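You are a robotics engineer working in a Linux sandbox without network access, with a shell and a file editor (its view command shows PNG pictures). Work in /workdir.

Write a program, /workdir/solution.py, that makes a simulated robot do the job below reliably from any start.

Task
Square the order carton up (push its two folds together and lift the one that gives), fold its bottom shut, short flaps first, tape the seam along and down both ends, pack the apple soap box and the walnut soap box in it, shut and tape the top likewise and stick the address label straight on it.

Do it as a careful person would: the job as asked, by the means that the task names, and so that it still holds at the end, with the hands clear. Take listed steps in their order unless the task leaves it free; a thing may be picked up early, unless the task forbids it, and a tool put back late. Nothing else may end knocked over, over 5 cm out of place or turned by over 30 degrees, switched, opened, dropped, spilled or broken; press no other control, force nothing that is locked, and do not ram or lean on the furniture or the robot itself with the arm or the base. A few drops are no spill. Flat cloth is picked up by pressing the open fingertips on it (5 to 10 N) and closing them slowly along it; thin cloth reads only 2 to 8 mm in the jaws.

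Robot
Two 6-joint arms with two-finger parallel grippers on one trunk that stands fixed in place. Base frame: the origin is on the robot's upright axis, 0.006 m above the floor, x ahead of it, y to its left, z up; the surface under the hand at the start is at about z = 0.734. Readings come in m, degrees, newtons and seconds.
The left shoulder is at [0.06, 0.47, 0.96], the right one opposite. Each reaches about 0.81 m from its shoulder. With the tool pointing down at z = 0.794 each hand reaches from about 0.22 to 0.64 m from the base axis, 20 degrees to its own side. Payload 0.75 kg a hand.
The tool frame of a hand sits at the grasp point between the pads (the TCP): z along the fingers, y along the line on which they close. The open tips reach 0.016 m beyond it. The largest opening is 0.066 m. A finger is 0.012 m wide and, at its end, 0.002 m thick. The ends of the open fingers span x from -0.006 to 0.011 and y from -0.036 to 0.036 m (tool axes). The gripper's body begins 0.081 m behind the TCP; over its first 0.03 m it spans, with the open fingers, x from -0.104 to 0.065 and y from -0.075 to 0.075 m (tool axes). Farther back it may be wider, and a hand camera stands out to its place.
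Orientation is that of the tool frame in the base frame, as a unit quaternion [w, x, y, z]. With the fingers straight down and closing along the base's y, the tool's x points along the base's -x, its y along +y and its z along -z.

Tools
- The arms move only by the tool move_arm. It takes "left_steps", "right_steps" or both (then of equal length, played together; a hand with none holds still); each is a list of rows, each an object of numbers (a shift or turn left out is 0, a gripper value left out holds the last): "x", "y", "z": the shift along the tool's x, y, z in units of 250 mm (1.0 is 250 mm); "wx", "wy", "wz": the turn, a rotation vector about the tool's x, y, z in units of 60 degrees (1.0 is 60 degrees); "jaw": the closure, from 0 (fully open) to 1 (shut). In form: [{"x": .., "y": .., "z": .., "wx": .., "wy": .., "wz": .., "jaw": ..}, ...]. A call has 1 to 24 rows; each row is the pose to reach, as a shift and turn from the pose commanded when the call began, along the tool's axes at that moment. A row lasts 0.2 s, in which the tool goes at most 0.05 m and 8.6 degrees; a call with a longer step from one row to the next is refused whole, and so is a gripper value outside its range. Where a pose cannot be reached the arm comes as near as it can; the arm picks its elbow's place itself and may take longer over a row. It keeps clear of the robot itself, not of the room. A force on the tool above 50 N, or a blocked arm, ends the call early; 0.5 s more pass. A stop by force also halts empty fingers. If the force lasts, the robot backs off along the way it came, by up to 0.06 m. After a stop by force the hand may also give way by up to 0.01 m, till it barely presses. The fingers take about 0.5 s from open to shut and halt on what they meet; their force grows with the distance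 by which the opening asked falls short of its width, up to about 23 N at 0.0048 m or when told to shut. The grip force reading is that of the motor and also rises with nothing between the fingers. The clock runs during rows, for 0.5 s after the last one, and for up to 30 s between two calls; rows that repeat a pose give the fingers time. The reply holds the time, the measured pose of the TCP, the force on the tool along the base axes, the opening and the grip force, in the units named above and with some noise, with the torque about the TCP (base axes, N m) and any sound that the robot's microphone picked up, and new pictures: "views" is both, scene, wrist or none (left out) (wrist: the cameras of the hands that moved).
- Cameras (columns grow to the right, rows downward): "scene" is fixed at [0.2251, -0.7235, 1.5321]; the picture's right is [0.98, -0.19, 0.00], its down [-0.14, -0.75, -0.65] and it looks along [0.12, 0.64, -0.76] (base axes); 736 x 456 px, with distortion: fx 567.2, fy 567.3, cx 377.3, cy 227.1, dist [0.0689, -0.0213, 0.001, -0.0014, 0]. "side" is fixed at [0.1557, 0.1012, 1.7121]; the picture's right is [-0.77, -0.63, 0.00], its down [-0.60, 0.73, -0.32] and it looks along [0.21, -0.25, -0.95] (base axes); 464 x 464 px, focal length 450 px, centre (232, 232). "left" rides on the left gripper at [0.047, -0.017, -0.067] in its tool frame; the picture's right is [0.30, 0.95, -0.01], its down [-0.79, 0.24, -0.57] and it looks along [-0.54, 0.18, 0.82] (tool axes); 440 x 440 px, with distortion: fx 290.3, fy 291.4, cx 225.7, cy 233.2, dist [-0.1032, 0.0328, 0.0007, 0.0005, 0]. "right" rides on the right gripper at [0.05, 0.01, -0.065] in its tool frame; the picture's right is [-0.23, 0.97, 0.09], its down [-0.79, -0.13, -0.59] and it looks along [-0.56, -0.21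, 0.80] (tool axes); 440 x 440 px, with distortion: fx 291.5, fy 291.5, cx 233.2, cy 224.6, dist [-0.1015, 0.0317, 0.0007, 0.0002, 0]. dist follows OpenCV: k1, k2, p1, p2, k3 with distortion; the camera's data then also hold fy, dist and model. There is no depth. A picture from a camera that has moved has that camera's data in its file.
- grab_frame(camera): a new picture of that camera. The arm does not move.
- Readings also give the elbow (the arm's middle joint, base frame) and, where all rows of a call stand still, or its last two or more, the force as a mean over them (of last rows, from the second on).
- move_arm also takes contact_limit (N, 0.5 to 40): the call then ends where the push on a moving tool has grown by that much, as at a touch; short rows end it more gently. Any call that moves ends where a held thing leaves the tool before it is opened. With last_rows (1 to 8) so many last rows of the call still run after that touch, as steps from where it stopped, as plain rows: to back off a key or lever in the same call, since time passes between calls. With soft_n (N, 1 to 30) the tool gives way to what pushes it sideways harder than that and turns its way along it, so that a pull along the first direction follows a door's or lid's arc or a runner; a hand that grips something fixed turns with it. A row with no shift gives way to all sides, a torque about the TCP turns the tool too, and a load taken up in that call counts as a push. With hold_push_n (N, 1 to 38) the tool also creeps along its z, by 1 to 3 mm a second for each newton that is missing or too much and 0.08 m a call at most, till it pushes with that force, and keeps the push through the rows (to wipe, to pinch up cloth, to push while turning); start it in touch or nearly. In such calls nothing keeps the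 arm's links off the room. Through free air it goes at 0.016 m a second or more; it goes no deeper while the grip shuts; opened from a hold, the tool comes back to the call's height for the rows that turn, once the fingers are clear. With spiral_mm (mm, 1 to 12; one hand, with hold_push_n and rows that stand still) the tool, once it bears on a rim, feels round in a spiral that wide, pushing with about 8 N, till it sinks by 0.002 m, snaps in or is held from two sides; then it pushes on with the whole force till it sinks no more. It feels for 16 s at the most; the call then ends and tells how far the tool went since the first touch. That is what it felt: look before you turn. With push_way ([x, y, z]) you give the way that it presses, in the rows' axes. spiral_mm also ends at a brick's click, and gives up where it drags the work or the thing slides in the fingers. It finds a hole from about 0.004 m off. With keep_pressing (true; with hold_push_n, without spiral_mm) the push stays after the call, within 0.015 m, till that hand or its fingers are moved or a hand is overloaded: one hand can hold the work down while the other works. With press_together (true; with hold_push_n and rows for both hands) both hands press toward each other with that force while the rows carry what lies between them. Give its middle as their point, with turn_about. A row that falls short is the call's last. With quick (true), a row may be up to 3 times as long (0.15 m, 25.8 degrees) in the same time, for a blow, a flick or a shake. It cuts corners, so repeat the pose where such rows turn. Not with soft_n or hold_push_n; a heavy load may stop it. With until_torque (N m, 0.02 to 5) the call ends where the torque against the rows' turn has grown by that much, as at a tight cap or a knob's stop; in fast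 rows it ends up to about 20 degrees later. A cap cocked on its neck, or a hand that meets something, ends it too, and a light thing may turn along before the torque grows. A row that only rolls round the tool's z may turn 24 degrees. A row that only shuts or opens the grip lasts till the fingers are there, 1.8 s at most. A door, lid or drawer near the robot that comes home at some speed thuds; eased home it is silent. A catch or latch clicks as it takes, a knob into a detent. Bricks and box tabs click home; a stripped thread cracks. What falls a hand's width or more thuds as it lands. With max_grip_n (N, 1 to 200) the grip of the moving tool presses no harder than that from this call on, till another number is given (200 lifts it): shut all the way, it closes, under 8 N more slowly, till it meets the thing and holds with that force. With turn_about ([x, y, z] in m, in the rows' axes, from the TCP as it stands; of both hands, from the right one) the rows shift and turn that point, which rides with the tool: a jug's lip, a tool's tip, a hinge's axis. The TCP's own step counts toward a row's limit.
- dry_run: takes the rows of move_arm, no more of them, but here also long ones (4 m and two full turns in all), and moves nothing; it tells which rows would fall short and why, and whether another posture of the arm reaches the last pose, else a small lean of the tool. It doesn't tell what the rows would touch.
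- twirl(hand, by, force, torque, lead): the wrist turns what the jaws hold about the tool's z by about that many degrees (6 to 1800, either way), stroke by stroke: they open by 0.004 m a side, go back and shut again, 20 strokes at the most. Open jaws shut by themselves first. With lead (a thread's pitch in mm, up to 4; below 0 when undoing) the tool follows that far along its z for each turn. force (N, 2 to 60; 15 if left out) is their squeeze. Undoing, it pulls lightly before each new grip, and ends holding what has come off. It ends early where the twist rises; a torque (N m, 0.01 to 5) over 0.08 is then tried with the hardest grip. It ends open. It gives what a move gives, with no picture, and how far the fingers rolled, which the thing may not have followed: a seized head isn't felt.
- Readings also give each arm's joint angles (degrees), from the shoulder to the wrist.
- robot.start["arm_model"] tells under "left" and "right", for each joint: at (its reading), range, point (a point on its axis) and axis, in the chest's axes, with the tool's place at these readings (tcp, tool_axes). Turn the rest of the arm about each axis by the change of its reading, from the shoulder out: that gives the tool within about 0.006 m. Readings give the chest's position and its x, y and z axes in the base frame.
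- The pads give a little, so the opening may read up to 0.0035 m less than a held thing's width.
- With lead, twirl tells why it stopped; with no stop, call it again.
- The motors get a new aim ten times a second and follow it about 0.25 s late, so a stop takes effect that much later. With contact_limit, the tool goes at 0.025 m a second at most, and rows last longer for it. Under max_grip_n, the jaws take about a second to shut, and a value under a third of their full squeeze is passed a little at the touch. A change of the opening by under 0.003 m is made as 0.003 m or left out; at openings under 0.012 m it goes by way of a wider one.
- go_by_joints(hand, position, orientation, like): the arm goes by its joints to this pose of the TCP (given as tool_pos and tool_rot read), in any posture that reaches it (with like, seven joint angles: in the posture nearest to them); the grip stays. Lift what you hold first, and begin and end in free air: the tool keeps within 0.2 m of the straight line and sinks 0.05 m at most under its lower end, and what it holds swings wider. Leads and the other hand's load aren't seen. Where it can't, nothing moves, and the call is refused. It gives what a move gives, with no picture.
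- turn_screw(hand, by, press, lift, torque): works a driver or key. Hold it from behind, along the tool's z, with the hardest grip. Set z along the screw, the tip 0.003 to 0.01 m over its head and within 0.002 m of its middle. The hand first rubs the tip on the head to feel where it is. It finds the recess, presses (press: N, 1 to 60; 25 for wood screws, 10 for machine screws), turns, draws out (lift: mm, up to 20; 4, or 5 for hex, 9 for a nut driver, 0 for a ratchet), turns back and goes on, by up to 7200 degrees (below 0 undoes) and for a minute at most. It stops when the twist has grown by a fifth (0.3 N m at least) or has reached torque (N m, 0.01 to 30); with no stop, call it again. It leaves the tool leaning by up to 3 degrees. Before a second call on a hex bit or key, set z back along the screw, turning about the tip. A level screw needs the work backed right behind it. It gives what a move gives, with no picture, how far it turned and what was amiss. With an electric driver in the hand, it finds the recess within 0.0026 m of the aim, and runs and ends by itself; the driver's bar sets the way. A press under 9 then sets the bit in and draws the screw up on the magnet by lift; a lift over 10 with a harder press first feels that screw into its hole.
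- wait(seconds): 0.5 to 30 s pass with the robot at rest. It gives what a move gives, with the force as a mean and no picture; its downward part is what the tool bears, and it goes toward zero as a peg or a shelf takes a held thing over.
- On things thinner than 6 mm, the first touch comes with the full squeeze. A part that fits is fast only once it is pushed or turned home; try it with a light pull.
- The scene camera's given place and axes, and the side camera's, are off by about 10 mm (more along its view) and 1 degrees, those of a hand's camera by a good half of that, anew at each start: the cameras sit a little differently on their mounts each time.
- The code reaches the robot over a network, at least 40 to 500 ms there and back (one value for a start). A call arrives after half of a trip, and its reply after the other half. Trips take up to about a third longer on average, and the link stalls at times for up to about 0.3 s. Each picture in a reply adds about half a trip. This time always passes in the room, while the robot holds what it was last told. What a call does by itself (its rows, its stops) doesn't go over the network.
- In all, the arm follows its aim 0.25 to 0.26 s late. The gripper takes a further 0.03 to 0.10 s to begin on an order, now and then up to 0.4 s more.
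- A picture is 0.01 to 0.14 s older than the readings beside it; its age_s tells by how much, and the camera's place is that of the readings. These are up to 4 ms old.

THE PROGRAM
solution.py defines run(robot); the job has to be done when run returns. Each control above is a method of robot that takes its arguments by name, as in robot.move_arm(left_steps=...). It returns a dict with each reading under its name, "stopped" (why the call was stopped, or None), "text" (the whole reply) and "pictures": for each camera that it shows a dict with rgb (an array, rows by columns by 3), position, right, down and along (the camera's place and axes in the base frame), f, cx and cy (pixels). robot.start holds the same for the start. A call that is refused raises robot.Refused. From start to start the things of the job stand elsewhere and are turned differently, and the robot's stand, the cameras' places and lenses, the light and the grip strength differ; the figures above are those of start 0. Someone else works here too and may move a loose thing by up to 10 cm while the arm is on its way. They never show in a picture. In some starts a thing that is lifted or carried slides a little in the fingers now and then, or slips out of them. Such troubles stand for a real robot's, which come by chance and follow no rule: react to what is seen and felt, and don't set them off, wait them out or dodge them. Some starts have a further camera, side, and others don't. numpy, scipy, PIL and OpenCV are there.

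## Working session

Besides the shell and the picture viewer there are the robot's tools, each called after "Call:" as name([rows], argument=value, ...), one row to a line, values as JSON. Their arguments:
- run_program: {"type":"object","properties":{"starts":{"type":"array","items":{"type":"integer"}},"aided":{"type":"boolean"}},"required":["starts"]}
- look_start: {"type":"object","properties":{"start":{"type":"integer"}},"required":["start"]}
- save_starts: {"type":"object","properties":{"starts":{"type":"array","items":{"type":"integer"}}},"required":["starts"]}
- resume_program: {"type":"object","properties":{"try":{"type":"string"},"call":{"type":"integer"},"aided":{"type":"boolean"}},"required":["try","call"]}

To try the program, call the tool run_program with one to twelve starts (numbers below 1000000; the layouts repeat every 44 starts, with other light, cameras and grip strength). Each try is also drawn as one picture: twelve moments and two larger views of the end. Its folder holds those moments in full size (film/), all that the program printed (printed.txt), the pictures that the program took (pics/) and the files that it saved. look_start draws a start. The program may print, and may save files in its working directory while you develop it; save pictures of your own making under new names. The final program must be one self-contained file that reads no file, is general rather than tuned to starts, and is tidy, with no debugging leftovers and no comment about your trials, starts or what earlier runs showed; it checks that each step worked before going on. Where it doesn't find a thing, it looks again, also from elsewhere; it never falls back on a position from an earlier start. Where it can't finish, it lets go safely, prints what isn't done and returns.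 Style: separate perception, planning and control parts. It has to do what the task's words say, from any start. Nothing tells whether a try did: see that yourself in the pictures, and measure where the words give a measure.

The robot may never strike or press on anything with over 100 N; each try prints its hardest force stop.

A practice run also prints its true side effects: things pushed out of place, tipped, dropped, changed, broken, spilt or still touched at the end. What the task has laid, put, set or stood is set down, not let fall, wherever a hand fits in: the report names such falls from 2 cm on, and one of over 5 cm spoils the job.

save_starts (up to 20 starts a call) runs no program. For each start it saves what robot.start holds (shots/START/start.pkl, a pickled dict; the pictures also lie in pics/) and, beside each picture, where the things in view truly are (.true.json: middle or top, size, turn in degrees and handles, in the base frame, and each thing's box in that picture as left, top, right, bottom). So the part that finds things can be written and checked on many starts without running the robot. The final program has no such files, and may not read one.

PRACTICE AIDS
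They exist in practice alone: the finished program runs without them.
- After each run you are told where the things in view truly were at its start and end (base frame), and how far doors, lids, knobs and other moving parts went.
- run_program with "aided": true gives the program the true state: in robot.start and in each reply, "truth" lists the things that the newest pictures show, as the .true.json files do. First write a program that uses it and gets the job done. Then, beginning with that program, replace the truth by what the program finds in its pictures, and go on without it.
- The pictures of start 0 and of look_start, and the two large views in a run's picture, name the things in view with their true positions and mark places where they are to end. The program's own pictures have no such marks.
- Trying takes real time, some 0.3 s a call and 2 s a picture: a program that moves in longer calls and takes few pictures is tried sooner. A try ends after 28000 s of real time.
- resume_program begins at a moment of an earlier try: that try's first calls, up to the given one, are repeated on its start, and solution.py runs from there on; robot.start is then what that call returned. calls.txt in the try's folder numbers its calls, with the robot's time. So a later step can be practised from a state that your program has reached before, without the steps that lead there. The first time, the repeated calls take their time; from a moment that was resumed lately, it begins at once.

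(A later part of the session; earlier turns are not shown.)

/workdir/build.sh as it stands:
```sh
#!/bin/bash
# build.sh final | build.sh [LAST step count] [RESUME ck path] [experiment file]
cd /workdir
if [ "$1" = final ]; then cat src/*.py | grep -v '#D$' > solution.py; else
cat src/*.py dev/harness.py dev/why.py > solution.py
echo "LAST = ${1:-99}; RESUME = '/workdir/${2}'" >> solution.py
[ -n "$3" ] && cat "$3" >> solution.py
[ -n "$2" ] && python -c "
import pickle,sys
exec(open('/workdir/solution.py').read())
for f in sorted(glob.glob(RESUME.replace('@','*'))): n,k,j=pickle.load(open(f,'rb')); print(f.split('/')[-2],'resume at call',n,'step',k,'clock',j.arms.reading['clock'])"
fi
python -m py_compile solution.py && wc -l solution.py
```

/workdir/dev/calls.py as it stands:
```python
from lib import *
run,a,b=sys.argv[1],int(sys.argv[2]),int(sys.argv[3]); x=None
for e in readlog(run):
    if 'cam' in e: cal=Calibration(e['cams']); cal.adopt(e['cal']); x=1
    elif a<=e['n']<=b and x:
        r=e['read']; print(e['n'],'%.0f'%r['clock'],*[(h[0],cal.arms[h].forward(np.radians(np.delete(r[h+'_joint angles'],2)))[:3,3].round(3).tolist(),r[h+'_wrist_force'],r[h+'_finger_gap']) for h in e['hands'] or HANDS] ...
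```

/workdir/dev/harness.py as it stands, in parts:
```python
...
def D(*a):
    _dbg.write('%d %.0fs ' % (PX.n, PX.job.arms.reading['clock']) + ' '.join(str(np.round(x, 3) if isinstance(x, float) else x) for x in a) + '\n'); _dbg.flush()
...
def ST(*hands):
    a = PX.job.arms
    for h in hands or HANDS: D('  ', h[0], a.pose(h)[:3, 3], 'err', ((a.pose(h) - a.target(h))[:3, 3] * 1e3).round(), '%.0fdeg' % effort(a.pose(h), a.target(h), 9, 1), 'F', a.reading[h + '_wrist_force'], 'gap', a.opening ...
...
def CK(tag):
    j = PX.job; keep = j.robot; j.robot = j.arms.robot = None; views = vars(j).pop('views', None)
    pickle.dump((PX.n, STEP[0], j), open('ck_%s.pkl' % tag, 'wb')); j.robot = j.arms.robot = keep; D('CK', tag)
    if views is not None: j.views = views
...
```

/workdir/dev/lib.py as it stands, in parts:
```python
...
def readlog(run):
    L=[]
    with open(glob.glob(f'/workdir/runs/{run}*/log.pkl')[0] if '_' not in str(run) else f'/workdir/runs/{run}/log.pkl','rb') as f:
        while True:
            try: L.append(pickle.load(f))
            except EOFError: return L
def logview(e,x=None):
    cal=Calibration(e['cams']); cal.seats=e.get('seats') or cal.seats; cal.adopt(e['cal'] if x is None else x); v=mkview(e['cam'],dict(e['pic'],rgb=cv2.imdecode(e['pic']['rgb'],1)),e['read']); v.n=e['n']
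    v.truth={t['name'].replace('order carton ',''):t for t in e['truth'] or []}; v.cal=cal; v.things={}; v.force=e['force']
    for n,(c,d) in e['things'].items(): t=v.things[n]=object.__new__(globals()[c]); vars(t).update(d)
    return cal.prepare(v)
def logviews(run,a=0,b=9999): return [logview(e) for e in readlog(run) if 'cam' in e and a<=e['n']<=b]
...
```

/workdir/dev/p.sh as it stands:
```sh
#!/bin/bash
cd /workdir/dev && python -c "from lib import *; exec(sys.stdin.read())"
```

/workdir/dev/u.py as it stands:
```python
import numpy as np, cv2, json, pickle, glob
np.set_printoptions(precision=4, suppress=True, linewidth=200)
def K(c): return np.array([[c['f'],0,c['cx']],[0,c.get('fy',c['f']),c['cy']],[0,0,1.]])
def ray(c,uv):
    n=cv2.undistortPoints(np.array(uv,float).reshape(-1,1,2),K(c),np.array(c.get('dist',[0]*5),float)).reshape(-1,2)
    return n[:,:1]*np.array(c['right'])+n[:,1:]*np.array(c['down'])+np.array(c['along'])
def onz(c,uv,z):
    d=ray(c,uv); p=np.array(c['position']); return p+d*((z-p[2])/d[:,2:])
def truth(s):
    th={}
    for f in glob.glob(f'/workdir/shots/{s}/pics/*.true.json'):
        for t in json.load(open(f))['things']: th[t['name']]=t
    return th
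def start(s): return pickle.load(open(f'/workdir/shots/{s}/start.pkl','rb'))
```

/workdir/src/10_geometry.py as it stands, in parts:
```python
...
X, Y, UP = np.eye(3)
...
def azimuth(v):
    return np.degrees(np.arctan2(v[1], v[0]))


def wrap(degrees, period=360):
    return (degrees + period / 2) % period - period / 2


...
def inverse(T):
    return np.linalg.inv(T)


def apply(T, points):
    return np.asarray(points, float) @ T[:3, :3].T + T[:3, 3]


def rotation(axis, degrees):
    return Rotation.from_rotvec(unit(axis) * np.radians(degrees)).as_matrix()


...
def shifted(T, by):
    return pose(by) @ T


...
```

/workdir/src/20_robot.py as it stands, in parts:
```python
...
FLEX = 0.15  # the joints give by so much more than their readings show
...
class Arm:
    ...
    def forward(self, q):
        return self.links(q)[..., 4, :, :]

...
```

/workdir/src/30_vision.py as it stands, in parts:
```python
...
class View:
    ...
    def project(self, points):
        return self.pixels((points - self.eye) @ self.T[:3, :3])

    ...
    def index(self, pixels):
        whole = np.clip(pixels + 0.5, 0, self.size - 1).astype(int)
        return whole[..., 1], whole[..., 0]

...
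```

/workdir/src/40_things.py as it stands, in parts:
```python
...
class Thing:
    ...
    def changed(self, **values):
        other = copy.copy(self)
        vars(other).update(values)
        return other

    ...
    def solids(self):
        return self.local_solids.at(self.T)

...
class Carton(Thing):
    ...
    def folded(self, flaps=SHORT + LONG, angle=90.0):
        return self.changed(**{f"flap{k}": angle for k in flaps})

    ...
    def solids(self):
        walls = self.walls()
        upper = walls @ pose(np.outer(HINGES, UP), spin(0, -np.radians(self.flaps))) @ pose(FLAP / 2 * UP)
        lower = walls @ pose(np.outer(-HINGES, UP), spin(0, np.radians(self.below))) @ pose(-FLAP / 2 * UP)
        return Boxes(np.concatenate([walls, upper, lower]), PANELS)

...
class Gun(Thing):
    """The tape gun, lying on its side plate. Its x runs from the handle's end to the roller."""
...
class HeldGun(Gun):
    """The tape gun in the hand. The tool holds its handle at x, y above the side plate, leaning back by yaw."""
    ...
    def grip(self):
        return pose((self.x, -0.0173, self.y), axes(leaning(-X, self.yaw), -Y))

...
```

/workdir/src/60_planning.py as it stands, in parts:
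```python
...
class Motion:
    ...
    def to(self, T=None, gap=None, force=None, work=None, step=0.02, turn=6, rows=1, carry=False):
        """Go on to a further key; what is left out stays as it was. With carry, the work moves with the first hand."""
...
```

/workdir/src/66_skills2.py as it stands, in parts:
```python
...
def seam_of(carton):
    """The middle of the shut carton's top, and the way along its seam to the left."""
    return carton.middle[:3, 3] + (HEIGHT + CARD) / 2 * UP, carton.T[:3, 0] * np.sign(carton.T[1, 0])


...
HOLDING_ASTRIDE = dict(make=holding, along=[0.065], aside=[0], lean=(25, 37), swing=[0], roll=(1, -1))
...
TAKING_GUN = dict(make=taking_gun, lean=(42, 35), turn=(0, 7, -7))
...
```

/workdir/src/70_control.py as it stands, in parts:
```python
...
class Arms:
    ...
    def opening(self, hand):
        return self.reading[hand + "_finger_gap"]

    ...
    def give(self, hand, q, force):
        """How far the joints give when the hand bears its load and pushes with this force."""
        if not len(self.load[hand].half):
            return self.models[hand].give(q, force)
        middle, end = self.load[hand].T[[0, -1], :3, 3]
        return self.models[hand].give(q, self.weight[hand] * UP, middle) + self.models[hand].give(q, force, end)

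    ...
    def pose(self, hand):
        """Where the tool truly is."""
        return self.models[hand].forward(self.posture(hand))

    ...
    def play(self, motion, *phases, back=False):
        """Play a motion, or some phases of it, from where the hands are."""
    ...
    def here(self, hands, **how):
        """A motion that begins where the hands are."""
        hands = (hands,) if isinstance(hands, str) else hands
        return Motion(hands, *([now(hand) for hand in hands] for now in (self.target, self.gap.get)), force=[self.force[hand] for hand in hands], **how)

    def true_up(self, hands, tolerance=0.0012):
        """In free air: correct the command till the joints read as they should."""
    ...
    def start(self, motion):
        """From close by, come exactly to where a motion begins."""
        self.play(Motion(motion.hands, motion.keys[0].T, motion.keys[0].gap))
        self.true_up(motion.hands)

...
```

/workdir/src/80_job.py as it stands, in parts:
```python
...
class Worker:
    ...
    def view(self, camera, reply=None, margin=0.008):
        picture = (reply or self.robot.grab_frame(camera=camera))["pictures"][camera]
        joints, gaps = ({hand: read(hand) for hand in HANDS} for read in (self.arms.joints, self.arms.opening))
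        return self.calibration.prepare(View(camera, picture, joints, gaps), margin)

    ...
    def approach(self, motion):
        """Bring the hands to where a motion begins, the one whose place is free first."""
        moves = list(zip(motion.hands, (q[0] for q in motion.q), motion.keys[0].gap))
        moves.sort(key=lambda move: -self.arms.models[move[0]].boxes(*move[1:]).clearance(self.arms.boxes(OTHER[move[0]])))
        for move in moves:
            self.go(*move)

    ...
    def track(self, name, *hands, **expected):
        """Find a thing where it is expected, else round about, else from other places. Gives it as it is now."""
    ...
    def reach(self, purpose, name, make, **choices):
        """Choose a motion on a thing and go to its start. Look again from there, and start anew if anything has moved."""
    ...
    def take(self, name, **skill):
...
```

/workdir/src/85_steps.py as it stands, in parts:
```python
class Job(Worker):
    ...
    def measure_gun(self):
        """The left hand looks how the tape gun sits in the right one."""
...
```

View /workdir/pics/m.png

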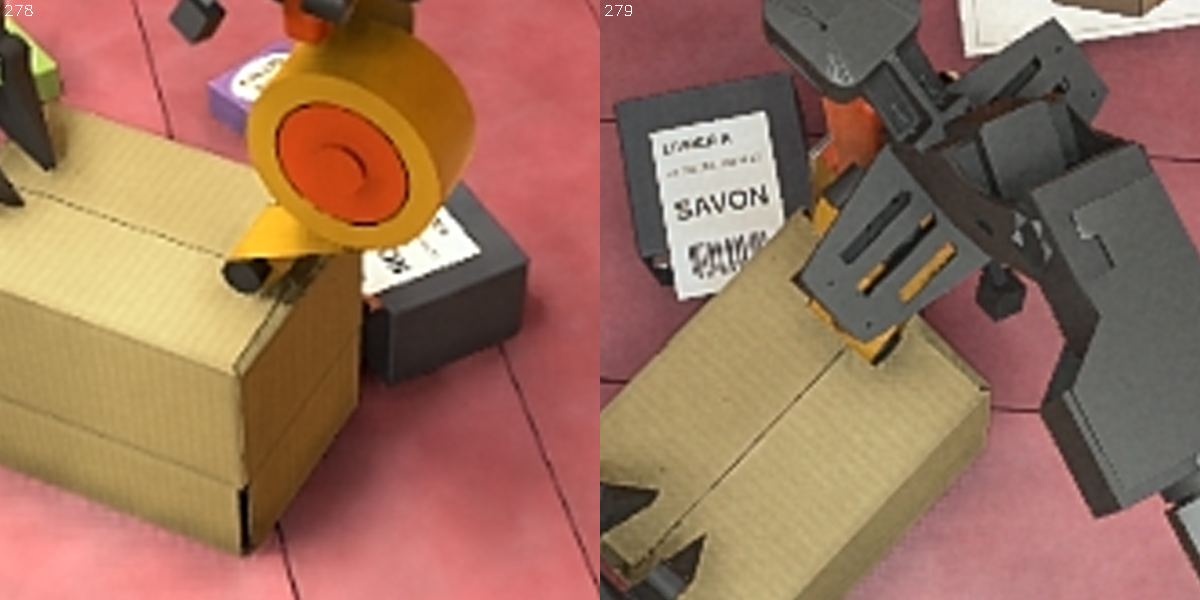

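```bash
cd /workdir && dev/p.sh <<'EOF'
L=readlog('082_start1')
for e in L:
    if e.get('truth') and 260<=e['n']<=279:
        for t in e['truth']:
            if 'gun' in t['name']: print(e['n'],{k:v for k,v in t.items() if k!='box'})
EOF
for s in 2 4 7 10 11; do echo == $s; for n in $(grep "roller 1" runs/082_start$s/dbg.txt | cut -d' ' -f1); do python dev/calls.py 082_start$s $((n-3)) $((n-2)) | cut -c1-120; done; done; grep -n "def readlog" -A12 dev/lib.py;  grep -n "def logviews" -A14 dev/lib.py
```

```text
260 {'name': 'red tape gun', 'centre': [0.583, -0.197, 0.998], 'size': [0.307, 0.125, 0.058], 'yaw': 48.0, 'tilt': 104, 'foot_top_z': [0.842, 1.155], 'handles': [[0.555, -0.203, 1.089]]}
261 {'name': 'red tape gun', 'centre': [0.583, -0.197, 0.998], 'size': [0.307, 0.125, 0.058], 'yaw': 48.0, 'tilt': 104, 'foot_top_z': [0.842, 1.155], 'handles': [[0.555, -0.203, 1.089]]}
262 {'name': 'red tape gun', 'centre': [0.583, -0.197, 0.998], 'size': [0.307, 0.125, 0.058], 'yaw': 48.0, 'tilt': 104, 'foot_top_z': [0.842, 1.155], 'handles': [[0.555, -0.203, 1.089]]}
264 {'name': 'red tape gun', 'centre': [0.583, -0.197, 0.998], 'size': [0.307, 0.125, 0.058], 'yaw': 48.0, 'tilt': 104, 'foot_top_z': [0.842, 1.155], 'handles': [[0.555, -0.203, 1.089]]}
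265 {'name': 'red tape gun', 'centre': [0.583, -0.197, 0.998], 'size': [0.307, 0.125, 0.058], 'yaw': 48.0, 'tilt': 104, 'foot_top_z': [0.842, 1.155], 'handles': [[0.555, -0.203, 1.089]]}
266 {'name': 'red tape gun', 'centre': [0.583, -0.197, 0.998], 'size': [0.307, 0.125, 0.058], 'yaw': 48.0, 'tilt': 104, 'foot_top_z': [0.842, 1.155], 'handles': [[0.555, -0.203, 1.089]]}
270 {'name': 'red tape gun', 'centre': [0.583, -0.197, 0.998], 'size': [0.307, 0.125, 0.058], 'yaw': 48.0, 'tilt': 104, 'foot_top_z': [0.842, 1.155], 'handles': [[0.554, -0.203, 1.089]]}
271 {'name': 'red tape gun', 'centre': [0.583, -0.197, 0.998], 'size': [0.307, 0.125, 0.058], 'yaw': 48.0, 'tilt': 104, 'foot_top_z': [0.842, 1.155], 'handles': [[0.554, -0.203, 1.089]]}
272 {'name': 'red tape gun', 'centre': [0.583, -0.197, 0.998], 'size': [0.307, 0.125, 0.058], 'yaw': 48.0, 'tilt': 104, 'foot_top_z': [0.842, 1.155], 'handles': [[0.554, -0.203, 1.089]]}
278 {'name': 'red tape gun', 'centre': [0.524, -0.156, 1.062], 'size': [0.307, 0.125, 0.058], 'yaw': 97.0, 'tilt': 91, 'foot_top_z': [0.907, 1.216], 'handles': [[0.511, -0.146, 1.155]]}
279 {'name': 'red tape gun', 'centre': [0.524, -0.156, 1.062], 'size': [0.307, 0.125, 0.058], 'yaw': 97.0, 'tilt': 91, 'foot_top_z': [0.907, 1.216], 'handles': [[0.511, -0.146, 1.155]]}
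== 2
299 512 ('r', [0.551, -0.22, 1.044], [-8.4, -1.7, -6.0], 0.0218) 
300 516 ('r', [0.527, -0.202, 1.041], [12.4, -0.2, -3.5], 0.0221) 
562 959 ('r', [0.535, -0.195, 0.975], [1.4, 0.9, -8.5], 0.0218) 
563 960 ('r', [0.536, -0.194, 0.979], [3.6, 1.4, -7.4], 0.0218) 
== 4
358 605 ('r', [0.554, -0.139, 1.048], [14.5, 6.4, -0.8], 0.0218) 
359 608 ('r', [0.524, -0.121, 1.048], [12.9, 3.2, -3.2], 0.0223) 
630 1075 ('r', [0.534, -0.196, 0.98], [6.1, 3.0, -5.3], 0.0218) 
631 1076 ('r', [0.535, -0.198, 0.98], [8.0, 4.1, -5.0], 0.0218) 
== 7
326 533 ('r', [0.527, -0.222, 1.06], [8.6, 2.6, -2.7], 0.0218) 
327 536 ('r', [0.503, -0.202, 1.058], [9.4, -1.6, -4.5], 0.0221) 
407 684 ('r', [0.55, -0.243, 1.059], [10.6, 2.3, -2.3], 0.0218) 
408 687 ('r', [0.524, -0.224, 1.056], [9.4, -2.0, -3.5], 0.0218) 
== 10
319 531 ('r', [0.542, -0.208, 1.047], [-8.1, -1.8, -6.1], 0.0217) 
320 534 ('r', [0.518, -0.186, 1.044], [11.3, 0.2, -3.3], 0.0217) 
604 999 ('r', [0.531, -0.22, 0.978], [9.6, 3.1, -6.2], 0.0217) 
605 1000 ('r', [0.53, -0.221, 0.981], [8.6, 4.3, -5.3], 0.0217) 
== 11
385 620 ('r', [0.556, -0.217, 1.042], [-7.7, -3.5, -5.2], 0.0218) 
386 623 ('r', [0.531, -0.196, 1.038], [9.6, -1.1, -4.4], 0.0219) 
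663 1087 ('r', [0.532, -0.198, 0.977], [-4.5, -2.3, -3.8], 0.0218) 
664 1088 ('r', [0.528, -0.196, 0.975], [7.1, 4.4, -5.3], 0.0218) 
19:def readlog(run):
20-    L=[]
21-    with open(glob.glob(f'/workdir/runs/{run}*/log.pkl')[0] if '_' not in str(run) else f'/workdir/runs/{run}/log.pkl','rb') as f:
22-        while True:
23-            try: L.append(pickle.load(f))
24-            except EOFError: return L
25-def logview(e,x=None):
26-    cal=Calibration(e['cams']); cal.seats=e.get('seats') or cal.seats; cal.adopt(e['cal'] if x is None else x); v=mkview(e['cam'],dict(e['pic'],rgb=cv2.imdecode(e['pic']['rgb'],1)),e['read']); v.n=e['n']
27-    v.truth={t['name'].replace('order carton ',''):t for t in e['truth'] or []}; v.cal=cal; v.things={}; v.force=e['force']
28-    for n,(c,d) in e['things'].items(): t=v.things[n]=object.__new__(globals()[c]); vars(t).update(d)
29-    return cal.prepare(v)
30-def logviews(run,a=0,b=9999): return [logview(e) for e in readlog(run) if 'cam' in e and a<=e['n']<=b]
31-def over(v,*things,size=400,pad=25):
30:def logviews(run,a=0,b=9999): return [logview(e) for e in readlog(run) if 'cam' in e and a<=e['n']<=b]
31-def over(v,*things,size=400,pad=25):
32-    im=v.rgb.copy(); im[~v.clear,2]=im[~v.clear,2]//2+70; P=np.vstack([t.outline().points[v.sees(t.outline(),t.solids())] for t in things]); u=v.project(P)
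33-    lo,hi=np.clip(u.min(0)-pad,0,v.size-60).astype(int),np.clip(u.max(0)+pad,60,v.size).astype(int); sc=size/(hi-lo).max()
34-    im=cv2.warpAffine(im,np.array([[sc,0,-sc*lo[0]],[0,sc,-sc*lo[1]]]),(size,size),flags=cv2.INTER_CUBIC)
35-    for p in (u-lo)*sc:
36-        if abs(p).max()<3000: cv2.circle(im,tuple((p*8).astype(int)),7,(0,255,0),-1,cv2.LINE_AA,3)
37-    return im
38-import types; sys.modules['sol']=sys.modules[__name__]
39-exec(open('/workdir/dev/why.py').read())
40-def D(*a): print(*a)
41-def loadck(p): return pickle.load(open(glob.glob('/workdir/runs/'+p.replace('/','*/ck_')+'.pkl')[0],'rb'))[2]
42-def state(s,k=None):
43-    import mock,__main__; __main__.MJob=mock.MJob
44-    return pickle.load(open(f'/tmp/mock_{s}_{k}.pkl' if k else f'/tmp/fail_{s}.pkl','rb'))
```

```bash
cd /workdir && cat >> dev/lib.py <<'EOF'
def truegun(t,guess):
    from scipy.optimize import least_squares
    H=np.array([-.0935,-.0173,0.]); c=np.array(t['centre']); h=np.array(t['handles'][0])
    def res(r):
        R=guess[:3,:3]@Rotation.from_rotvec(r).as_matrix()
        return np.r_[(c+R@H-h)*1e3/.4,(np.degrees(np.arccos(R[2,2]))-t.get('tilt',0))/.3,np.hypot(*R[:2,0])*wrap(azimuth(R[:,0])-t['yaw'])/.3,r]
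    R=guess[:3,:3]@Rotation.from_rotvec(least_squares(res,np.zeros(3)).x).as_matrix()
    return pose(c-R@[0,0,.029],R)
EOF
dev/p.sh <<'EOF'
for s in (1,2,4,7,10,11):
    run='082_start%d'%s
    L=readlog(run)
    H=[(int(l.split()[0]),list(map(float,l.split()[3:6]))) for l in open(f'/workdir/runs/{run}/dbg.txt') if ' held -' in l]
    done=set()
    for e in L:
        t=[t for t in e.get('truth') or [] if 'gun' in t['name']]
        if not t: continue
        t=t[0]
        if t['centre'][2]<.8:
            if 'f' not in done: done.add('f'); print(s,'handle', (rotation(UP,-t['yaw'])@(np.array(t['handles'][0])-t['centre'])*1e3).round(1))
            continue
        h=[x for x in H if x[0]<=e['n']+2]
        if not h or tuple(t['centre']) in done: continue
        done.add(tuple(t['centre']))
        v=logview(e); x,y,yaw=h[-1][1]
        m=v.cal.arms['right']; q=np.radians(np.delete(e['read']['right_joint angles'],2))
        g=HeldGun(yaw).changed(x=x,y=y); mid=g.solids().T[0,:3,3]
        g.tool=m.forward(q-FLEX*m.give(q,3.5*UP,mid))
        T=truegun(t,g.T); E=inverse(g.T)@T
        print(s,e['n'],'yaw %.0f'%yaw,'rot',np.degrees(Rotation.from_matrix(E[:3,:3]).as_rotvec()).round(1),'grip',((apply(E,g.grip[:3,3])-g.grip[:3,3])*1e3).round(),'roller',((apply(E,Gun.roller)-Gun.roller)*1e3).round(),'gf',e['read']['right_gripper_force'])
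EOF
```

```text
1 handle [-93.4 -18.    0. ]
1 260 yaw 56 rot [0.5 0.  0.2] grip [3. 5. 1.] roller [3. 6. 0.] gf 22.5
1 278 yaw 56 rot [3.3 0.4 0.8] grip [6. 5. 0.] roller [ 6.  7. -3.] gf 22.3
1 320 yaw 56 rot [-0.2  0.2  0.4] grip [4. 5. 0.] roller [4. 6. 0.] gf 21.8
1 342 yaw 56 rot [ 1.  -0.4  0.4] grip [6. 5. 1.] roller [6. 6. 1.] gf 22.4
1 389 yaw 57 rot [1.9 0.4 0.6] grip [ 4.  5. -1.] roller [ 5.  7. -4.] gf 22.1
2 handle [-93.3 -17.6   0. ]
2 284 yaw 43 rot [-1.5  0.2  0.5] grip [ 2. -2.  1.] roller [ 2. -1.  1.] gf 25.2
2 296 yaw 43 rot [-1.5  0.2  0.5] grip [ 2. -3.  1.] roller [ 2. -1.  1.] gf 24.9
2 304 yaw 43 rot [-0.5  0.2  0.5] grip [ 4. -3.  2.] roller [ 4. -2.  1.] gf 25.7
2 545 yaw 42 rot [-0.8  0.8  0.4] grip [ 3. -1.  1.] roller [ 3.  0. -1.] gf 24.8
2 557 yaw 42 rot [3.9 0.8 0.4] grip [ 3. -2.  0.] roller [ 3. -0. -5.] gf 24.7
2 567 yaw 42 rot [-0.9  0.8  0.8] grip [ 5. -3.  2.] roller [ 6. -1.  0.] gf 24.7
4 handle [-94.1 -16.6   0. ]
4 340 yaw 56 rot [-0.7  0.2  0.5] grip [-0.  6. -2.] roller [ 0.  7. -3.] gf 21.7
4 363 yaw 56 rot [-0.7  0.   0.3] grip [ 4.  5. -2.] roller [ 4.  6. -2.] gf 21.7
4 612 yaw 56 rot [4.8 0.5 0.3] grip [ 0.  6. -4.] roller [ 0.  7. -8.] gf 22.1
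4 635 yaw 56 rot [ 2.  -0.2  0.6] grip [ 2.  5. -4.] roller [ 3.  7. -4.] gf 21.8
7 handle [-93.1 -17.6   0. ]
7 307 yaw 42 rot [-1.6  0.6  1.2] grip [ 2. -5. -4.] roller [ 2. -1. -5.] gf 33.6
7 320 yaw 42 rot [1.5 1.1 1.4] grip [ 1. -5. -5.] roller [ 1. -1. -9.] gf 33.4
7 331 yaw 42 rot [1.3 1.8 0.6] grip [ 3. -5. -3.] roller [ 3. -3. -9.] gf 33.0
7 345 yaw 42 rot [-0.2  0.   0.7] grip [ 2. -4. -2.] roller [ 2. -2. -2.] gf 33.4
7 386 yaw 42 rot [3.2 0.8 1. ] grip [ 1. -5. -3.] roller [ 1. -1. -8.] gf 32.6
7 394 yaw 42 rot [3.3 0.7 0.8] grip [ 3. -5. -4.] roller [ 3. -2. -7.] gf 33.1
7 412 yaw 42 rot [1.3 1.  0.8] grip [ 3. -5. -2.] roller [ 3. -3. -6.] gf 33.0
7 686 yaw 42 rot [-0.7  0.7  0.6] grip [ 2. -5. -3.] roller [ 3. -3. -5.] gf 33.5
7 696 yaw 42 rot [-2.9  0.5  0.4] grip [ 3. -4. -3.] roller [ 3. -3. -2.] gf 33.0
7 697 yaw 42 rot [-0.9  0.4  0.1] grip [ 4. -4. -2.] roller [ 4. -4. -3.] gf 33.0
7 700 yaw 42 rot [-2.9  0.6  0.5] grip [ 3. -4. -3.] roller [ 3. -2. -3.] gf 32.5
10 handle [-92.8 -16.6   0. ]
10 301 yaw 42 rot [ 0.  -0.   1.2] grip [ 2.  1. -2.] roller [ 2.  5. -2.] gf 32.6
10 313 yaw 42 rot [0.2 0.  1.2] grip [ 2.  1. -1.] roller [ 2.  4. -1.] gf 32.8
10 324 yaw 42 rot [0.6 0.6 2. ] grip [ 3.  0. -1.] roller [ 4.  6. -3.] gf 32.9
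10 589 yaw 42 rot [ 0.5  0.6 -0.5] grip [-0.  1. -1.] roller [-1. -1. -4.] gf 32.8
10 609 yaw 42 rot [1.9 1.1 1.3] grip [-0.  0. -2.] roller [ 1.  4. -6.] gf 33.3
11 handle [-93.  -17.3   0. ]
11 263 yaw 42 rot [-2.5  0.4  0. ] grip [-2. -1.  2.] roller [-2. -1.  2.] gf 33.1
11 319 yaw 41 rot [0.8 1.8 1. ] grip [ 1. -1.  3.] roller [ 1.  2. -4.] gf 32.8
11 371 yaw 42 rot [0.5 0.7 0.7] grip [ 1. -1.  1.] roller [ 1.  1. -1.] gf 32.8
11 372 yaw 42 rot [-1.   0.8  1.1] grip [ 1. -1.  1.] roller [ 1.  2. -1.] gf 32.8
11 390 yaw 42 rot [-0.2  1.1  0.7] grip [ 3. -1.  2.] roller [ 4.  1. -1.] gf 33.2
11 646 yaw 43 rot [ 1.1 -0.3  0.4] grip [-0. -1.  1.] roller [0. 0. 1.] gf 32.9
11 668 yaw 43 rot [3.1 0.8 0.6] grip [ 1. -2.  1.] roller [ 1. -0. -3.] gf 32.8
```

```bash
cd /workdir && cat > /tmp/x1.py <<'EOF'
def wallkey(job, stroke, down, press, drag=0.0, clear=0.0):
    carton=job.things['carton']; top,ahead=seam_of(carton)
    k=[k for k in stroke.keys if k.phase==0][-1]
    return dict(T=shifted(k.T, (0.052-down)*UP-clear*ahead), force=press*ahead+drag*UP)
def ROLLER(job,tag):
    top,a=seam_of(job.things['carton']); now=apply(job.arms.pose('right')@inverse(job.held.grip),Gun.roller); job.view('scene')
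    t=PX.truth['red tape gun']; c,h=np.array(t['centre']),np.array(t['handles'][0])
    D('--',tag,(np.array([a,UP,np.cross(UP,a)])@(now-top)*1e3).round(),'gap',job.arms.opening('right'),job.arms.reading['right_gripper_force'],'true',((c-top)@a*1e3).round(),((h-top)@a*1e3).round(),((c-top)[2]*1e3).round(),'F',np.round(np.array(job.arms.reading['right_wrist_force'])@a,1),np.round(np.array(job.arms.reading['right_ft_torque'])@np.cross(UP,a),2),job.arms.heard.replace('None','')); job.arms.heard=''
def experiment(self):
    self.take("gun", **TAKING_GUN)
    _, gun, grip = self.carried["right"]
    self.gun_home, self.held = self.gun_home or gun, HeldGun(np.degrees(np.arcsin(grip[0, 2])))
    self.approach(self.stroke())
    self.arms.true_up(["right"])
    self.measure_gun()
    astride = self.reach("hold the flaps down", "carton", **HOLDING_ASTRIDE)
    self.arms.play(astride, 0)
    self.things["carton"] = self.things["carton"].folded()
    carton = self.track("carton", "left")
    stroke = self.stroke("left")
    self.arms.start(stroke); CK('wall')
    go=lambda *a,rows=5,**k:self.arms.play(self.arms.here('right').to(**wallkey(self,stroke,*a,**k),rows=rows))
    go(.042,0,clear=.03); ROLLER(self,'free')
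    go(.042,0); ROLLER(self,'touch')
    for F in (1,2,3,4,5,6,7):
        go(.042,F); ROLLER(self,'F%d'%F); go(.025,F,1.2); h=self.arms.heard; ROLLER(self,' up')
        if 'rip' in h: break
        go(.042,F); ROLLER(self,' down')
EOF
./build.sh 0 runs/082_start1/ck_5r1.pkl /tmp/x1.py; grep CK runs/082_start1/dbg.txt
```

```text
082_start1 resume at call 305 step 5 clock 603.3
2691 solution.py
54 126s CK 1
90 192s CK 2
120 255s CK sq0
120 255s CK 3
140 302s CK 4
167 352s CK 5
241 489s CK long5
305 603s CK 5r1
305 603s CK long5
368 724s CK 5r2
368 724s CK long5
```

Call:
resume_program(try="082_start1", call=305, aided=true)

```text
start 1: the program ran to its end; ended at 701 s after 53 calls; force stops 0; side effects: order box back bottom is still touched; order box front bottom is still touched; order gun is still touched; picture: runs/083_start1/film.png
truly, at the start (base frame, m): order carton middle [0.388, -0.271, 0.732], turned -81.0 degrees; apple soap box middle [0.37, -0.017, 0.745], turned 113.0 degrees; order carton inside top [0.344, -0.278, 0.809], turned -81.0 degrees; walnut soap box middle [0.532, 0.147, 0.745], turned -14.0 degrees; address label middle [0.585, -0.018, 0.805], turned -75.0 degrees; order carton left wall middle [0.383, -0.237, 0.739], turned to 2.0 degrees (shut 90.0, open 0.0); order carton left top flap middle [0.467, -0.224, 0.739], turned to 0.0 degrees (shut 90.0, open 0.0); order carton front top flap middle [0.476, -0.258, 0.732], turned to 0.0 degrees (shut 90.0, open 0.0); order carton left bottom flap middle [0.299, -0.249, 0.739], turned to 0.0 degrees (shut 90.0, open 0.0); order carton back wall middle [0.411, -0.419, 0.741], turned to 178.0 degrees (shut 90.0, open 0.0); order carton front bottom flap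 middle [0.301, -0.285, 0.732], turned to 0.0 degrees (shut 90.0, open 0.0); order carton back top flap middle [0.499, -0.406, 0.741], turned to 0.0 degrees (shut 90.0, open 0.0); order carton back bottom flap middle [0.323, -0.433, 0.741], turned to 0.0 degrees (shut 90.0, open 0.0); order carton right wall middle [0.416, -0.454, 0.735], turned to 2.0 degrees (shut 90.0, open 0.0); order carton right top flap middle [0.5, -0.442, 0.735], turned to -0.0 degrees (shut 90.0, open 0.0); label feeder middle [0.61, -0.011, 0.768], turned -75.0 degrees
truly, at the end (base frame, m): order carton middle [0.368, -0.131, 0.857], turned -39.0 degrees; apple soap box middle [0.365, 0.307, 0.745], turned 113.0 degrees; order carton inside top [0.416, -0.071, 0.901], turned -39.0 degrees; walnut soap box middle [0.563, 0.231, 0.745], turned 31.0 degrees; address label middle [0.585, -0.018, 0.806], turned -75.0 degrees; order carton left bottom flap middle [0.361, -0.028, 0.901], turned to 93.4 degrees (shut 90.0, open 0.0); red tape gun middle [0.551, -0.177, 1.028], turned -26.0 degrees; order carton left wall middle [0.332, -0.003, 0.857], turned to 87.5 degrees (shut 90.0, open 0.0); order carton front bottom flap middle [0.392, -0.101, 0.907], turned to 90.4 degrees (shut 90.0, open 0.0); order carton back bottom flap middle [0.446, -0.045, 0.907], turned to 90.4 degrees (shut 90.0, open 0.0); order carton back wall middle [0.47, -0.016, 0.857], turned to 92.5 degrees (shut 90.0, open 0.0); order carton right bottom flap middle [0.477, -0.119, 0.901], turned to 93.1 degrees (shut 90.0, open 0.0); order carton left top flap middle [0.332, -0.003, 0.772], turned to -0.0 degrees (shut 90.0, open 0.0); order carton front top flap middle [0.369, -0.131, 0.768], turned to 0.8 degrees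 (shut 90.0, open 0.0); order carton right wall middle [0.506, -0.144, 0.857], turned to 87.5 degrees (shut 90.0, open 0.0); order carton right top flap middle [0.506, -0.144, 0.772], turned to -0.0 degrees (shut 90.0, open 0.0)
truly, parts that move: order carton left wall turns from 90 (shut) to 0 (open) degrees: 2 at the start, 2 to 135 on the way, 87.5 at the end; order carton left top flap turns from 90 (shut) to 0 (open) degrees: 0 at the start, 0 to 0 on the way, -0 at the end; order carton front top flap turns from 90 (shut) to 0 (open) degrees: 0 at the start, -2.2 to 1.6 on the way, 0.8 at the end; order carton left bottom flap turns from 90 (shut) to 0 (open) degrees: 0 at the start, 0 to 155.8 on the way, 93.4 at the end; order carton back wall turns from 90 (shut) to 0 (open) degrees: 178 at the start, 45 to 178 on the way, 92.5 at the end; order carton front bottom flap turns from 90 (shut) to 0 (open) degrees: 0 at the start, 0 to 90.4 on the way, 90.4 at the end; order carton back top flap turns from 90 (shut) to 0 (open) degrees: 0 at the start, -0.6 to 3.4 on the way, -0.1 at the end; order carton back bottom flap turns from 90 (shut) to 0 (open) degrees: 0 at the start, 0 to 90.5 on the way, 90.4 at the end
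clock 700 calls 358 cpu 4
```

```bash
cd /workdir && grep -E -- "--|CK|Trace|Error" runs/083_start1/dbg.txt | cut -c1-200
```

```text
332 666s CK wall
334 668s -- free [-157.  -41.    1.] gap 0.022 22.2 true -210.0 -193.0 98.0 F 5.2 -0.06 riprip
336 671s -- touch [-126.  -43.    2.] gap 0.022 22.6 true -180.0 -162.0 96.0 F -6.0 -0.16 
338 673s -- F1 [-127.  -44.    3.] gap 0.022 22.1 true -180.0 -162.0 95.0 F -6.3 0.19 
340 676s --  up [-126.  -23.   -0.] gap 0.022 22.2 true -179.0 -161.0 116.0 F -3.0 0.19 
342 679s --  down [-126.  -42.    0.] gap 0.022 22.2 true -180.0 -162.0 97.0 F -5.4 0.17 
344 681s -- F2 [-126.  -42.    1.] gap 0.022 22.0 true -179.0 -161.0 97.0 F -5.4 0.43 
346 684s --  up [-123.  -20.   -1.] gap 0.022 22.0 true -177.0 -158.0 119.0 F -2.2 0.4 
348 687s --  down [-123.  -38.   -0.] gap 0.022 21.9 true -177.0 -158.0 100.0 F -5.6 0.51 
350 689s -- F3 [-122.  -40.    2.] gap 0.022 22.2 true -177.0 -158.0 98.0 F -4.8 0.65 
352 692s --  up [-121.  -19.    0.] gap 0.022 22.5 true -175.0 -156.0 120.0 F -3.7 0.47 
354 695s --  down [-120.  -38.   -0.] gap 0.022 22.3 true -175.0 -155.0 100.0 F -6.0 0.61 
356 697s -- F4 [-115.  -39.    1.] gap 0.022 22.6 true -172.0 -150.0 99.0 F -4.5 0.78 rip
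358 700s --  up [-115.  -20.   -2.] gap 0.023 22.6 true -171.0 -149.0 119.0 F -4.7 0.7 rip
```

```bash
cd /workdir && dev/p.sh <<'EOF'
ims=[]
for s in (2,4,7,10):
    run='082_start%d'%s
    n=[int(l.split()[0]) for l in open(f'/workdir/runs/{run}/dbg.txt') if 'CK 7' in l][0]
    v=[v for v in logviews(run,n-4,n+1) if v.name=='scene'][-1]
    c=v.things['carton']; top,a=seam_of(c)
    u=v.project(np.array([top-.04*a-.03*UP]))[0]; sc=3.6
    ims.append(cv2.warpAffine(v.rgb,np.array([[sc,0,300-sc*u[0]],[0,sc,250-sc*u[1]]]),(600,500),flags=cv2.INTER_CUBIC))
cv2.imwrite('/workdir/pics/m.png',np.vstack([np.hstack(ims[:2]),np.hstack(ims[2:])])[:,:,::-1])
EOF
```

```text
(no output)
```

View /workdir/pics/m.png

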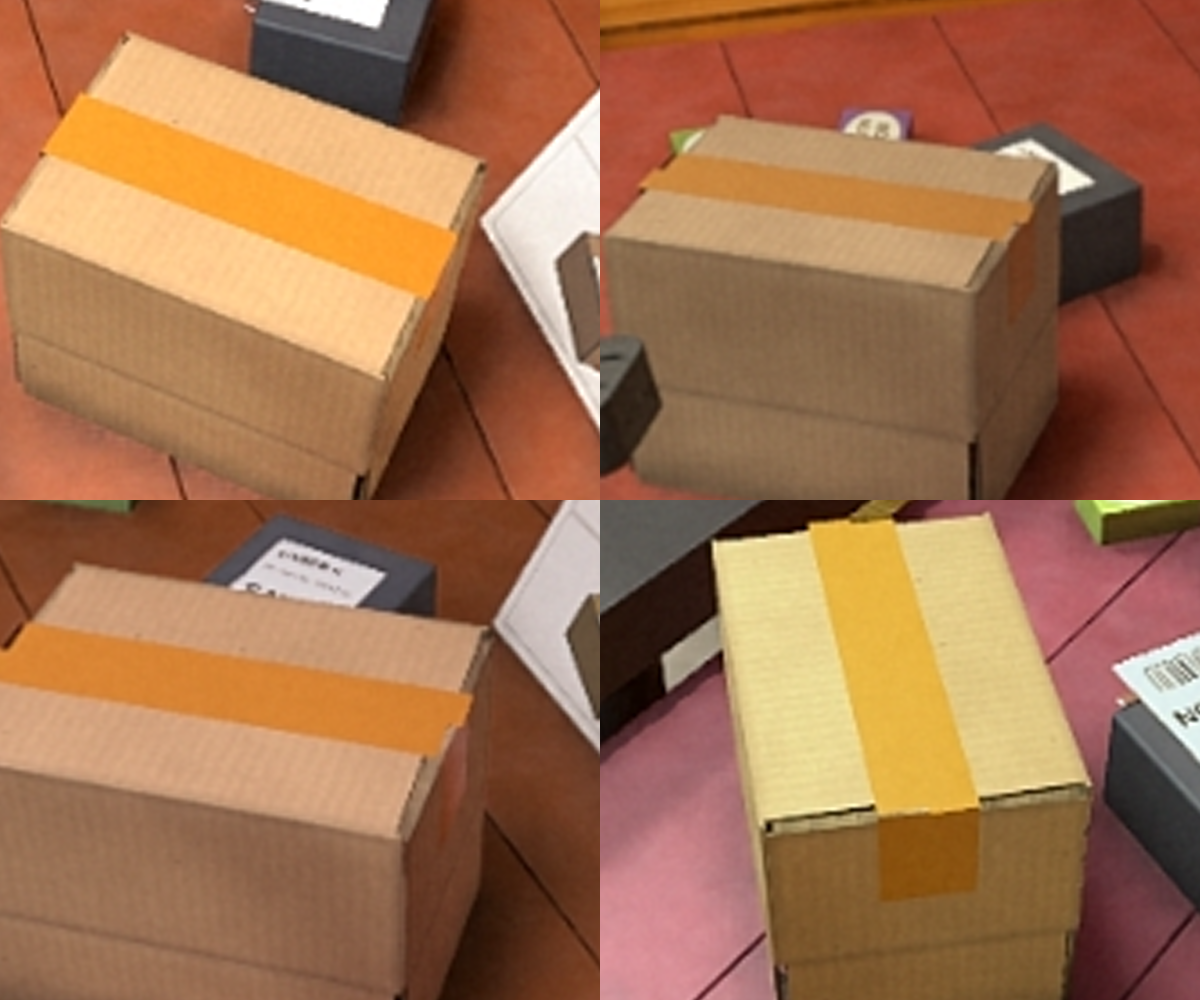

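```bash
cd /workdir && python - <<'EOF'
s=open('/tmp/x1.py').read()
s=s[:s.index('def experiment')].replace("job.arms.heard.replace","'box',((np.array(PX.truth['order carton']['centre'])-top)@a*1e3).round(),'tilt',t['tilt'],job.arms.heard.replace").replace("'gap',job.arms.opening('right'),job.arms.reading['right_gripper_force']","'gap',1e3*job.arms.opening('right')")
s+='''
def experiment(self):
    stroke = self.stroke("left"); self.arms.heard=''
    self.arms.play(self.arms.here('left').to(force=-18*UP,rows=3))
    go=lambda *a,rows=5,**k:self.arms.play(self.arms.here('right').to(**wallkey(self,stroke,*a,**k),rows=rows))
    go(.042,0,clear=.03); ROLLER(self,'free')
    go(.042,0); ROLLER(self,'touch')
    for F in (3,3.5,4,4.5,5,6,7,8):
        go(.042,F); ROLLER(self,'F%.1f'%F); go(.034,F,1.2); ROLLER(self,' up')
    go(.034,0); ROLLER(self,'F0'); ST()
'''
open('/tmp/x2.py','w').write(s)
EOF
./build.sh 0 runs/083_start1/ck_wall.pkl /tmp/x2.py
```

```text
083_start1 resume at call 332 step 5 clock 666.0
2681 solution.py
```

Call:
resume_program(try="083_start1", call=332, aided=true)

```text
start 1: the program ran to its end; ended at 718 s after 39 calls; force stops 0; side effects: order box back bottom is still touched; order box front bottom is still touched; order gun is still touched; picture: runs/084_start1/film.png
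truly, at the start (base frame, m): order carton middle [0.388, -0.271, 0.732], turned -81.0 degrees; apple soap box middle [0.37, -0.017, 0.745], turned 113.0 degrees; order carton inside top [0.344, -0.278, 0.809], turned -81.0 degrees; walnut soap box middle [0.532, 0.147, 0.745], turned -14.0 degrees; address label middle [0.585, -0.018, 0.805], turned -75.0 degrees; order carton left wall middle [0.383, -0.237, 0.739], turned to 2.0 degrees (shut 90.0, open 0.0); order carton left top flap middle [0.467, -0.224, 0.739], turned to 0.0 degrees (shut 90.0, open 0.0); order carton front top flap middle [0.476, -0.258, 0.732], turned to 0.0 degrees (shut 90.0, open 0.0); order carton left bottom flap middle [0.299, -0.249, 0.739], turned to 0.0 degrees (shut 90.0, open 0.0); order carton back wall middle [0.411, -0.419, 0.741], turned to 178.0 degrees (shut 90.0, open 0.0); order carton front bottom flap middle [0.301, -0.285, 0.732], turned to 0.0 degrees (shut 90.0, open 0.0); order carton back top flap middle [0.499, -0.406, 0.741], turned to 0.0 degrees (shut 90.0, open 0.0); order carton back bottom flap middle [0.323, -0.433, 0.741], turned to 0.0 degrees (shut 90.0, open 0.0); order carton right wall middle [0.416, -0.454, 0.735], turned to 2.0 degrees (shut 90.0, open 0.0); order carton right top flap middle [0.5, -0.442, 0.735], turned to -0.0 degrees (shut 90.0, open 0.0); label feeder middle [0.61, -0.011, 0.768], turned -75.0 degrees
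truly, at the end (base frame, m): order carton middle [0.368, -0.131, 0.857], turned -39.0 degrees; apple soap box middle [0.365, 0.307, 0.745], turned 113.0 degrees; order carton inside top [0.416, -0.071, 0.901], turned -39.0 degrees; walnut soap box middle [0.563, 0.231, 0.745], turned 31.0 degrees; address label middle [0.585, -0.018, 0.806], turned -75.0 degrees; order carton left bottom flap middle [0.361, -0.028, 0.901], turned to 93.4 degrees (shut 90.0, open 0.0); red tape gun middle [0.553, -0.187, 1.02], turned -96.0 degrees; order carton left wall middle [0.332, -0.003, 0.857], turned to 87.4 degrees (shut 90.0, open 0.0); order carton front bottom flap middle [0.392, -0.101, 0.907], turned to 90.4 degrees (shut 90.0, open 0.0); order carton back bottom flap middle [0.446, -0.045, 0.907], turned to 90.4 degrees (shut 90.0, open 0.0); order carton back wall middle [0.47, -0.016, 0.857], turned to 92.6 degrees (shut 90.0, open 0.0); order carton right bottom flap middle [0.477, -0.119, 0.901], turned to 93.2 degrees (shut 90.0, open 0.0); order carton front top flap middle [0.369, -0.131, 0.768], turned to 0.8 degrees (shut 90.0, open 0.0); order carton right wall middle [0.506, -0.144, 0.857], turned to 87.4 degrees (shut 90.0, open 0.0); order carton right top flap middle [0.506, -0.144, 0.772], turned to -0.0 degrees (shut 90.0, open 0.0); label feeder middle [0.61, -0.011, 0.768], turned -75.0 degrees
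truly, parts that move: order carton left wall turns from 90 (shut) to 0 (open) degrees: 2 at the start, 2 to 87.4 on the way, 87.4 at the end; order carton left top flap turns from 90 (shut) to 0 (open) degrees: 0 at the start, 0 to 0 on the way, 0 at the end; order carton front top flap turns from 90 (shut) to 0 (open) degrees: 0 at the start, 0 to 1 on the way, 0.8 at the end; order carton left bottom flap turns from 90 (shut) to 0 (open) degrees: 0 at the start, 0 to 93.4 on the way, 93.4 at the end; order carton back wall turns from 90 (shut) to 0 (open) degrees: 178 at the start, 92.6 to 178 on the way, 92.6 at the end; order carton front bottom flap turns from 90 (shut) to 0 (open) degrees: 0 at the start, 0 to 90.4 on the way, 90.4 at the end; order carton back top flap turns from 90 (shut) to 0 (open) degrees: 0 at the start, 0 to 0 on the way, 0 at the end; order carton back bottom flap turns from 90 (shut) to 0 (open) degrees: 0 at the start, 0 to 90.4 on the way, 90.4 at the end
clock 718 calls 371 cpu 1
```

```bash
cd /workdir && grep -E -- "--|CK|Trace|Error|err" runs/084_start1/dbg.txt | cut -c1-200; tail -32 runs/082_start7/dbg.txt | grep -v "^  " | cut -c1-330; python dev/calls.py 082_start7 683 704 | cut -c1-150
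```

```text
335 670s -- free [-156.  -42.    1.] gap 21.8 true -209.0 -191.0 98.0 F 4.5 -0.06 box -0.0 tilt 90 
337 672s -- touch [-125.  -43.    2.] gap 21.8 true -180.0 -161.0 96.0 F -5.5 -0.18 box -0.0 tilt 90 
339 675s -- F3.0 [-123.  -44.    3.] gap 22.1 true -177.0 -158.0 95.0 F -6.9 0.69 box -0.0 tilt 90 
341 678s --  up [-120.  -29.   -0.] gap 22.1 true -176.0 -156.0 109.0 F -4.0 0.47 box -0.0 tilt 91 
343 680s -- F3.5 [-120.  -40.   -0.] gap 22.4 true -175.0 -155.0 98.0 F -8.0 0.59 box -0.0 tilt 90 
345 683s --  up [-117.  -29.   -1.] gap 22.4 true -174.0 -153.0 109.0 F -3.5 0.51 box -0.0 tilt 91 
347 686s -- F4.0 [-115.  -38.    0.] gap 22.4 true -173.0 -151.0 99.0 F -8.1 0.62 box -0.0 tilt 90 rip
349 688s --  up [-115.  -27.   -2.] gap 22.8 true -172.0 -149.0 111.0 F -3.4 0.65 box -0.0 tilt 91 
351 691s -- F4.5 [-115.  -38.   -1.] gap 22.8 true -172.0 -149.0 99.0 F -7.2 0.79 box -0.0 tilt 91 rip
353 694s --  up [-115.  -25.   -2.] gap 22.8 true -171.0 -149.0 113.0 F -3.6 0.79 box -0.0 tilt 91 rip
355 696s -- F5.0 [-115.  -38.   -1.] gap 22.8 true -171.0 -149.0 99.0 F -9.3 0.88 box -0.0 tilt 91 rip
357 699s --  up [-116.  -25.   -2.] gap 22.8 true -171.0 -149.0 113.0 F -5.0 1.03 box -0.0 tilt 91 rip
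359 702s -- F6.0 [-116.  -40.   -0.] gap 23.1 true -172.0 -149.0 96.0 F -11.5 1.32 box -0.0 tilt 90 rip
361 704s --  up [-115.  -29.   -1.] gap 23.1 true -172.0 -149.0 108.0 F -7.8 1.33 box -0.0 tilt 90 rip
363 707s -- F7.0 [-116.  -36.   -0.] gap 23.4 true -172.0 -150.0 101.0 F -10.1 1.93 box -0.0 tilt 90 rip
365 710s --  up [-115.  -23.    0.] gap 23.8 true -172.0 -148.0 114.0 F -6.7 1.56 box -0.0 tilt 90 rip
367 712s -- F8.0 [-113.  -33.   -1.] gap 24.8 true -171.0 -147.0 103.0 F -10.1 1.78 box -0.0 tilt 88 rip
369 715s --  up [-108.  -24.   -3.] gap 25.7 true -168.0 -142.0 113.0 F -10.6 1.36 box -0.0 tilt 86 rip
371 718s -- F0 [-124.  -24.    0.] gap 21.8 true -179.0 -161.0 111.0 F 0.0 -0.15 box -0.0 tilt 89 
371 718s    l [ 0.36  -0.024  0.934] err [-0.  1.  4.] 0deg F [1.2, -1.8, 31.9] gap 0.034
371 718s    r [ 0.539 -0.168  1.064] err [-2.  0. 10.] 0deg F [-1.1, -1.3, -7.7] gap 0.022
695 1181s TROUBLE Trouble('stopped in row 9 (left hand): the force on the tool passed its limit at 56 N (the readings are from after the stop); the commanded pose is now the measured one') ['shut', 'tape', 'reach', 'start', 'true_up', 'follow', 'send']
697 1181s   >>  Ktf=52 ftf=52 ltf=93 lw=88 rtf=93 ('order ca', [0.45, -0.055, 0.8], -48.0, 90)
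699 1183s ! stopped in row 4 (left hand): the force on the tool passed its limit at 50 N (the readings are from after the stop); the commanded pose is now the measured one 
699 1184s TROUBLE Trouble('stopped in row 4 (left hand): the force on the tool passed its limit at 50 N (the readings are from after the stop); the commanded pose is now the measured one') ['recover', 'let_go', 'withdraw', 'play', 'follow', 'send']
701 1184s   >>  Ktf=52 ftf=52 ltf=93 lw=88 rtf=93 ('order ca', [0.45, -0.055, 0.8], -48.0, 90)
704 1187s ! stopped in row 3 (left hand): the force on the tool passed its limit at 66 N (the readings are from after the stop); the commanded pose is now the measured one 
704 1188s Traceback (most recent call last):
sol.Trouble: stopped in row 3 (left hand): the force on the tool passed its limit at 66 N (the readings are from after the stop); the commanded pose is now the measured one

683 1166 ('r', [0.521, -0.255, 0.991], [7.3, 2.1, -6.4], 0.0218) 
684 1169 ('l', [0.528, 0.336, 1.161], [-4.9, 0.6, -0.6], 0.0) 
685 1169 ('l', [0.526, 0.335, 1.152], [2.7, 0.1, 2.0], 0.0) 
689 1175 ('l', [0.519, 0.457, 1.225], [-5.0, 1.1, -2.2], 0.0659) 
693 1177 ('l', [0.527, 0.462, 1.221], [-6.0, 1.3, -2.6], 0.0659) 
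694 1179 ('l', [0.425, 0.56, 0.87], [1.5, 0.5, 2.2], 0.0659) 
695 1181 ('l', [0.171, 0.666, 0.852], [0.8, -0.9, 0.9], 0.0659) stopped in row 9 (left hand): the force on the tool passed i
698 1183 ('l', [0.176, 0.654, 0.847], [1.0, 6.5, 3.4], 0.0656) ('r', [0.52, -0.254, 0.99], [0.1, 0.2, -0.9], 0.0218) 
699 1184 ('l', [0.169, 0.664, 0.877], [-1.5, 0.8, 2.0], 0.0659) stopped in row 4 (left hand): the force on the tool passed i
702 1186 ('l', [0.169, 0.643, 0.875], [5.6, 3.5, -1.8], 0.0659) ('r', [0.519, -0.254, 0.99], [0.0, 0.2, -1.5], 0.0218) 
703 1187 ('l', [0.169, 0.643, 0.876], [5.6, 3.5, -1.8], 0.0659) 
704 1188 ('l', [0.173, 0.667, 0.889], [-1.9, -7.4, 6.2], 0.0659) stopped in row 3 (left hand): the force on the tool passed i
```

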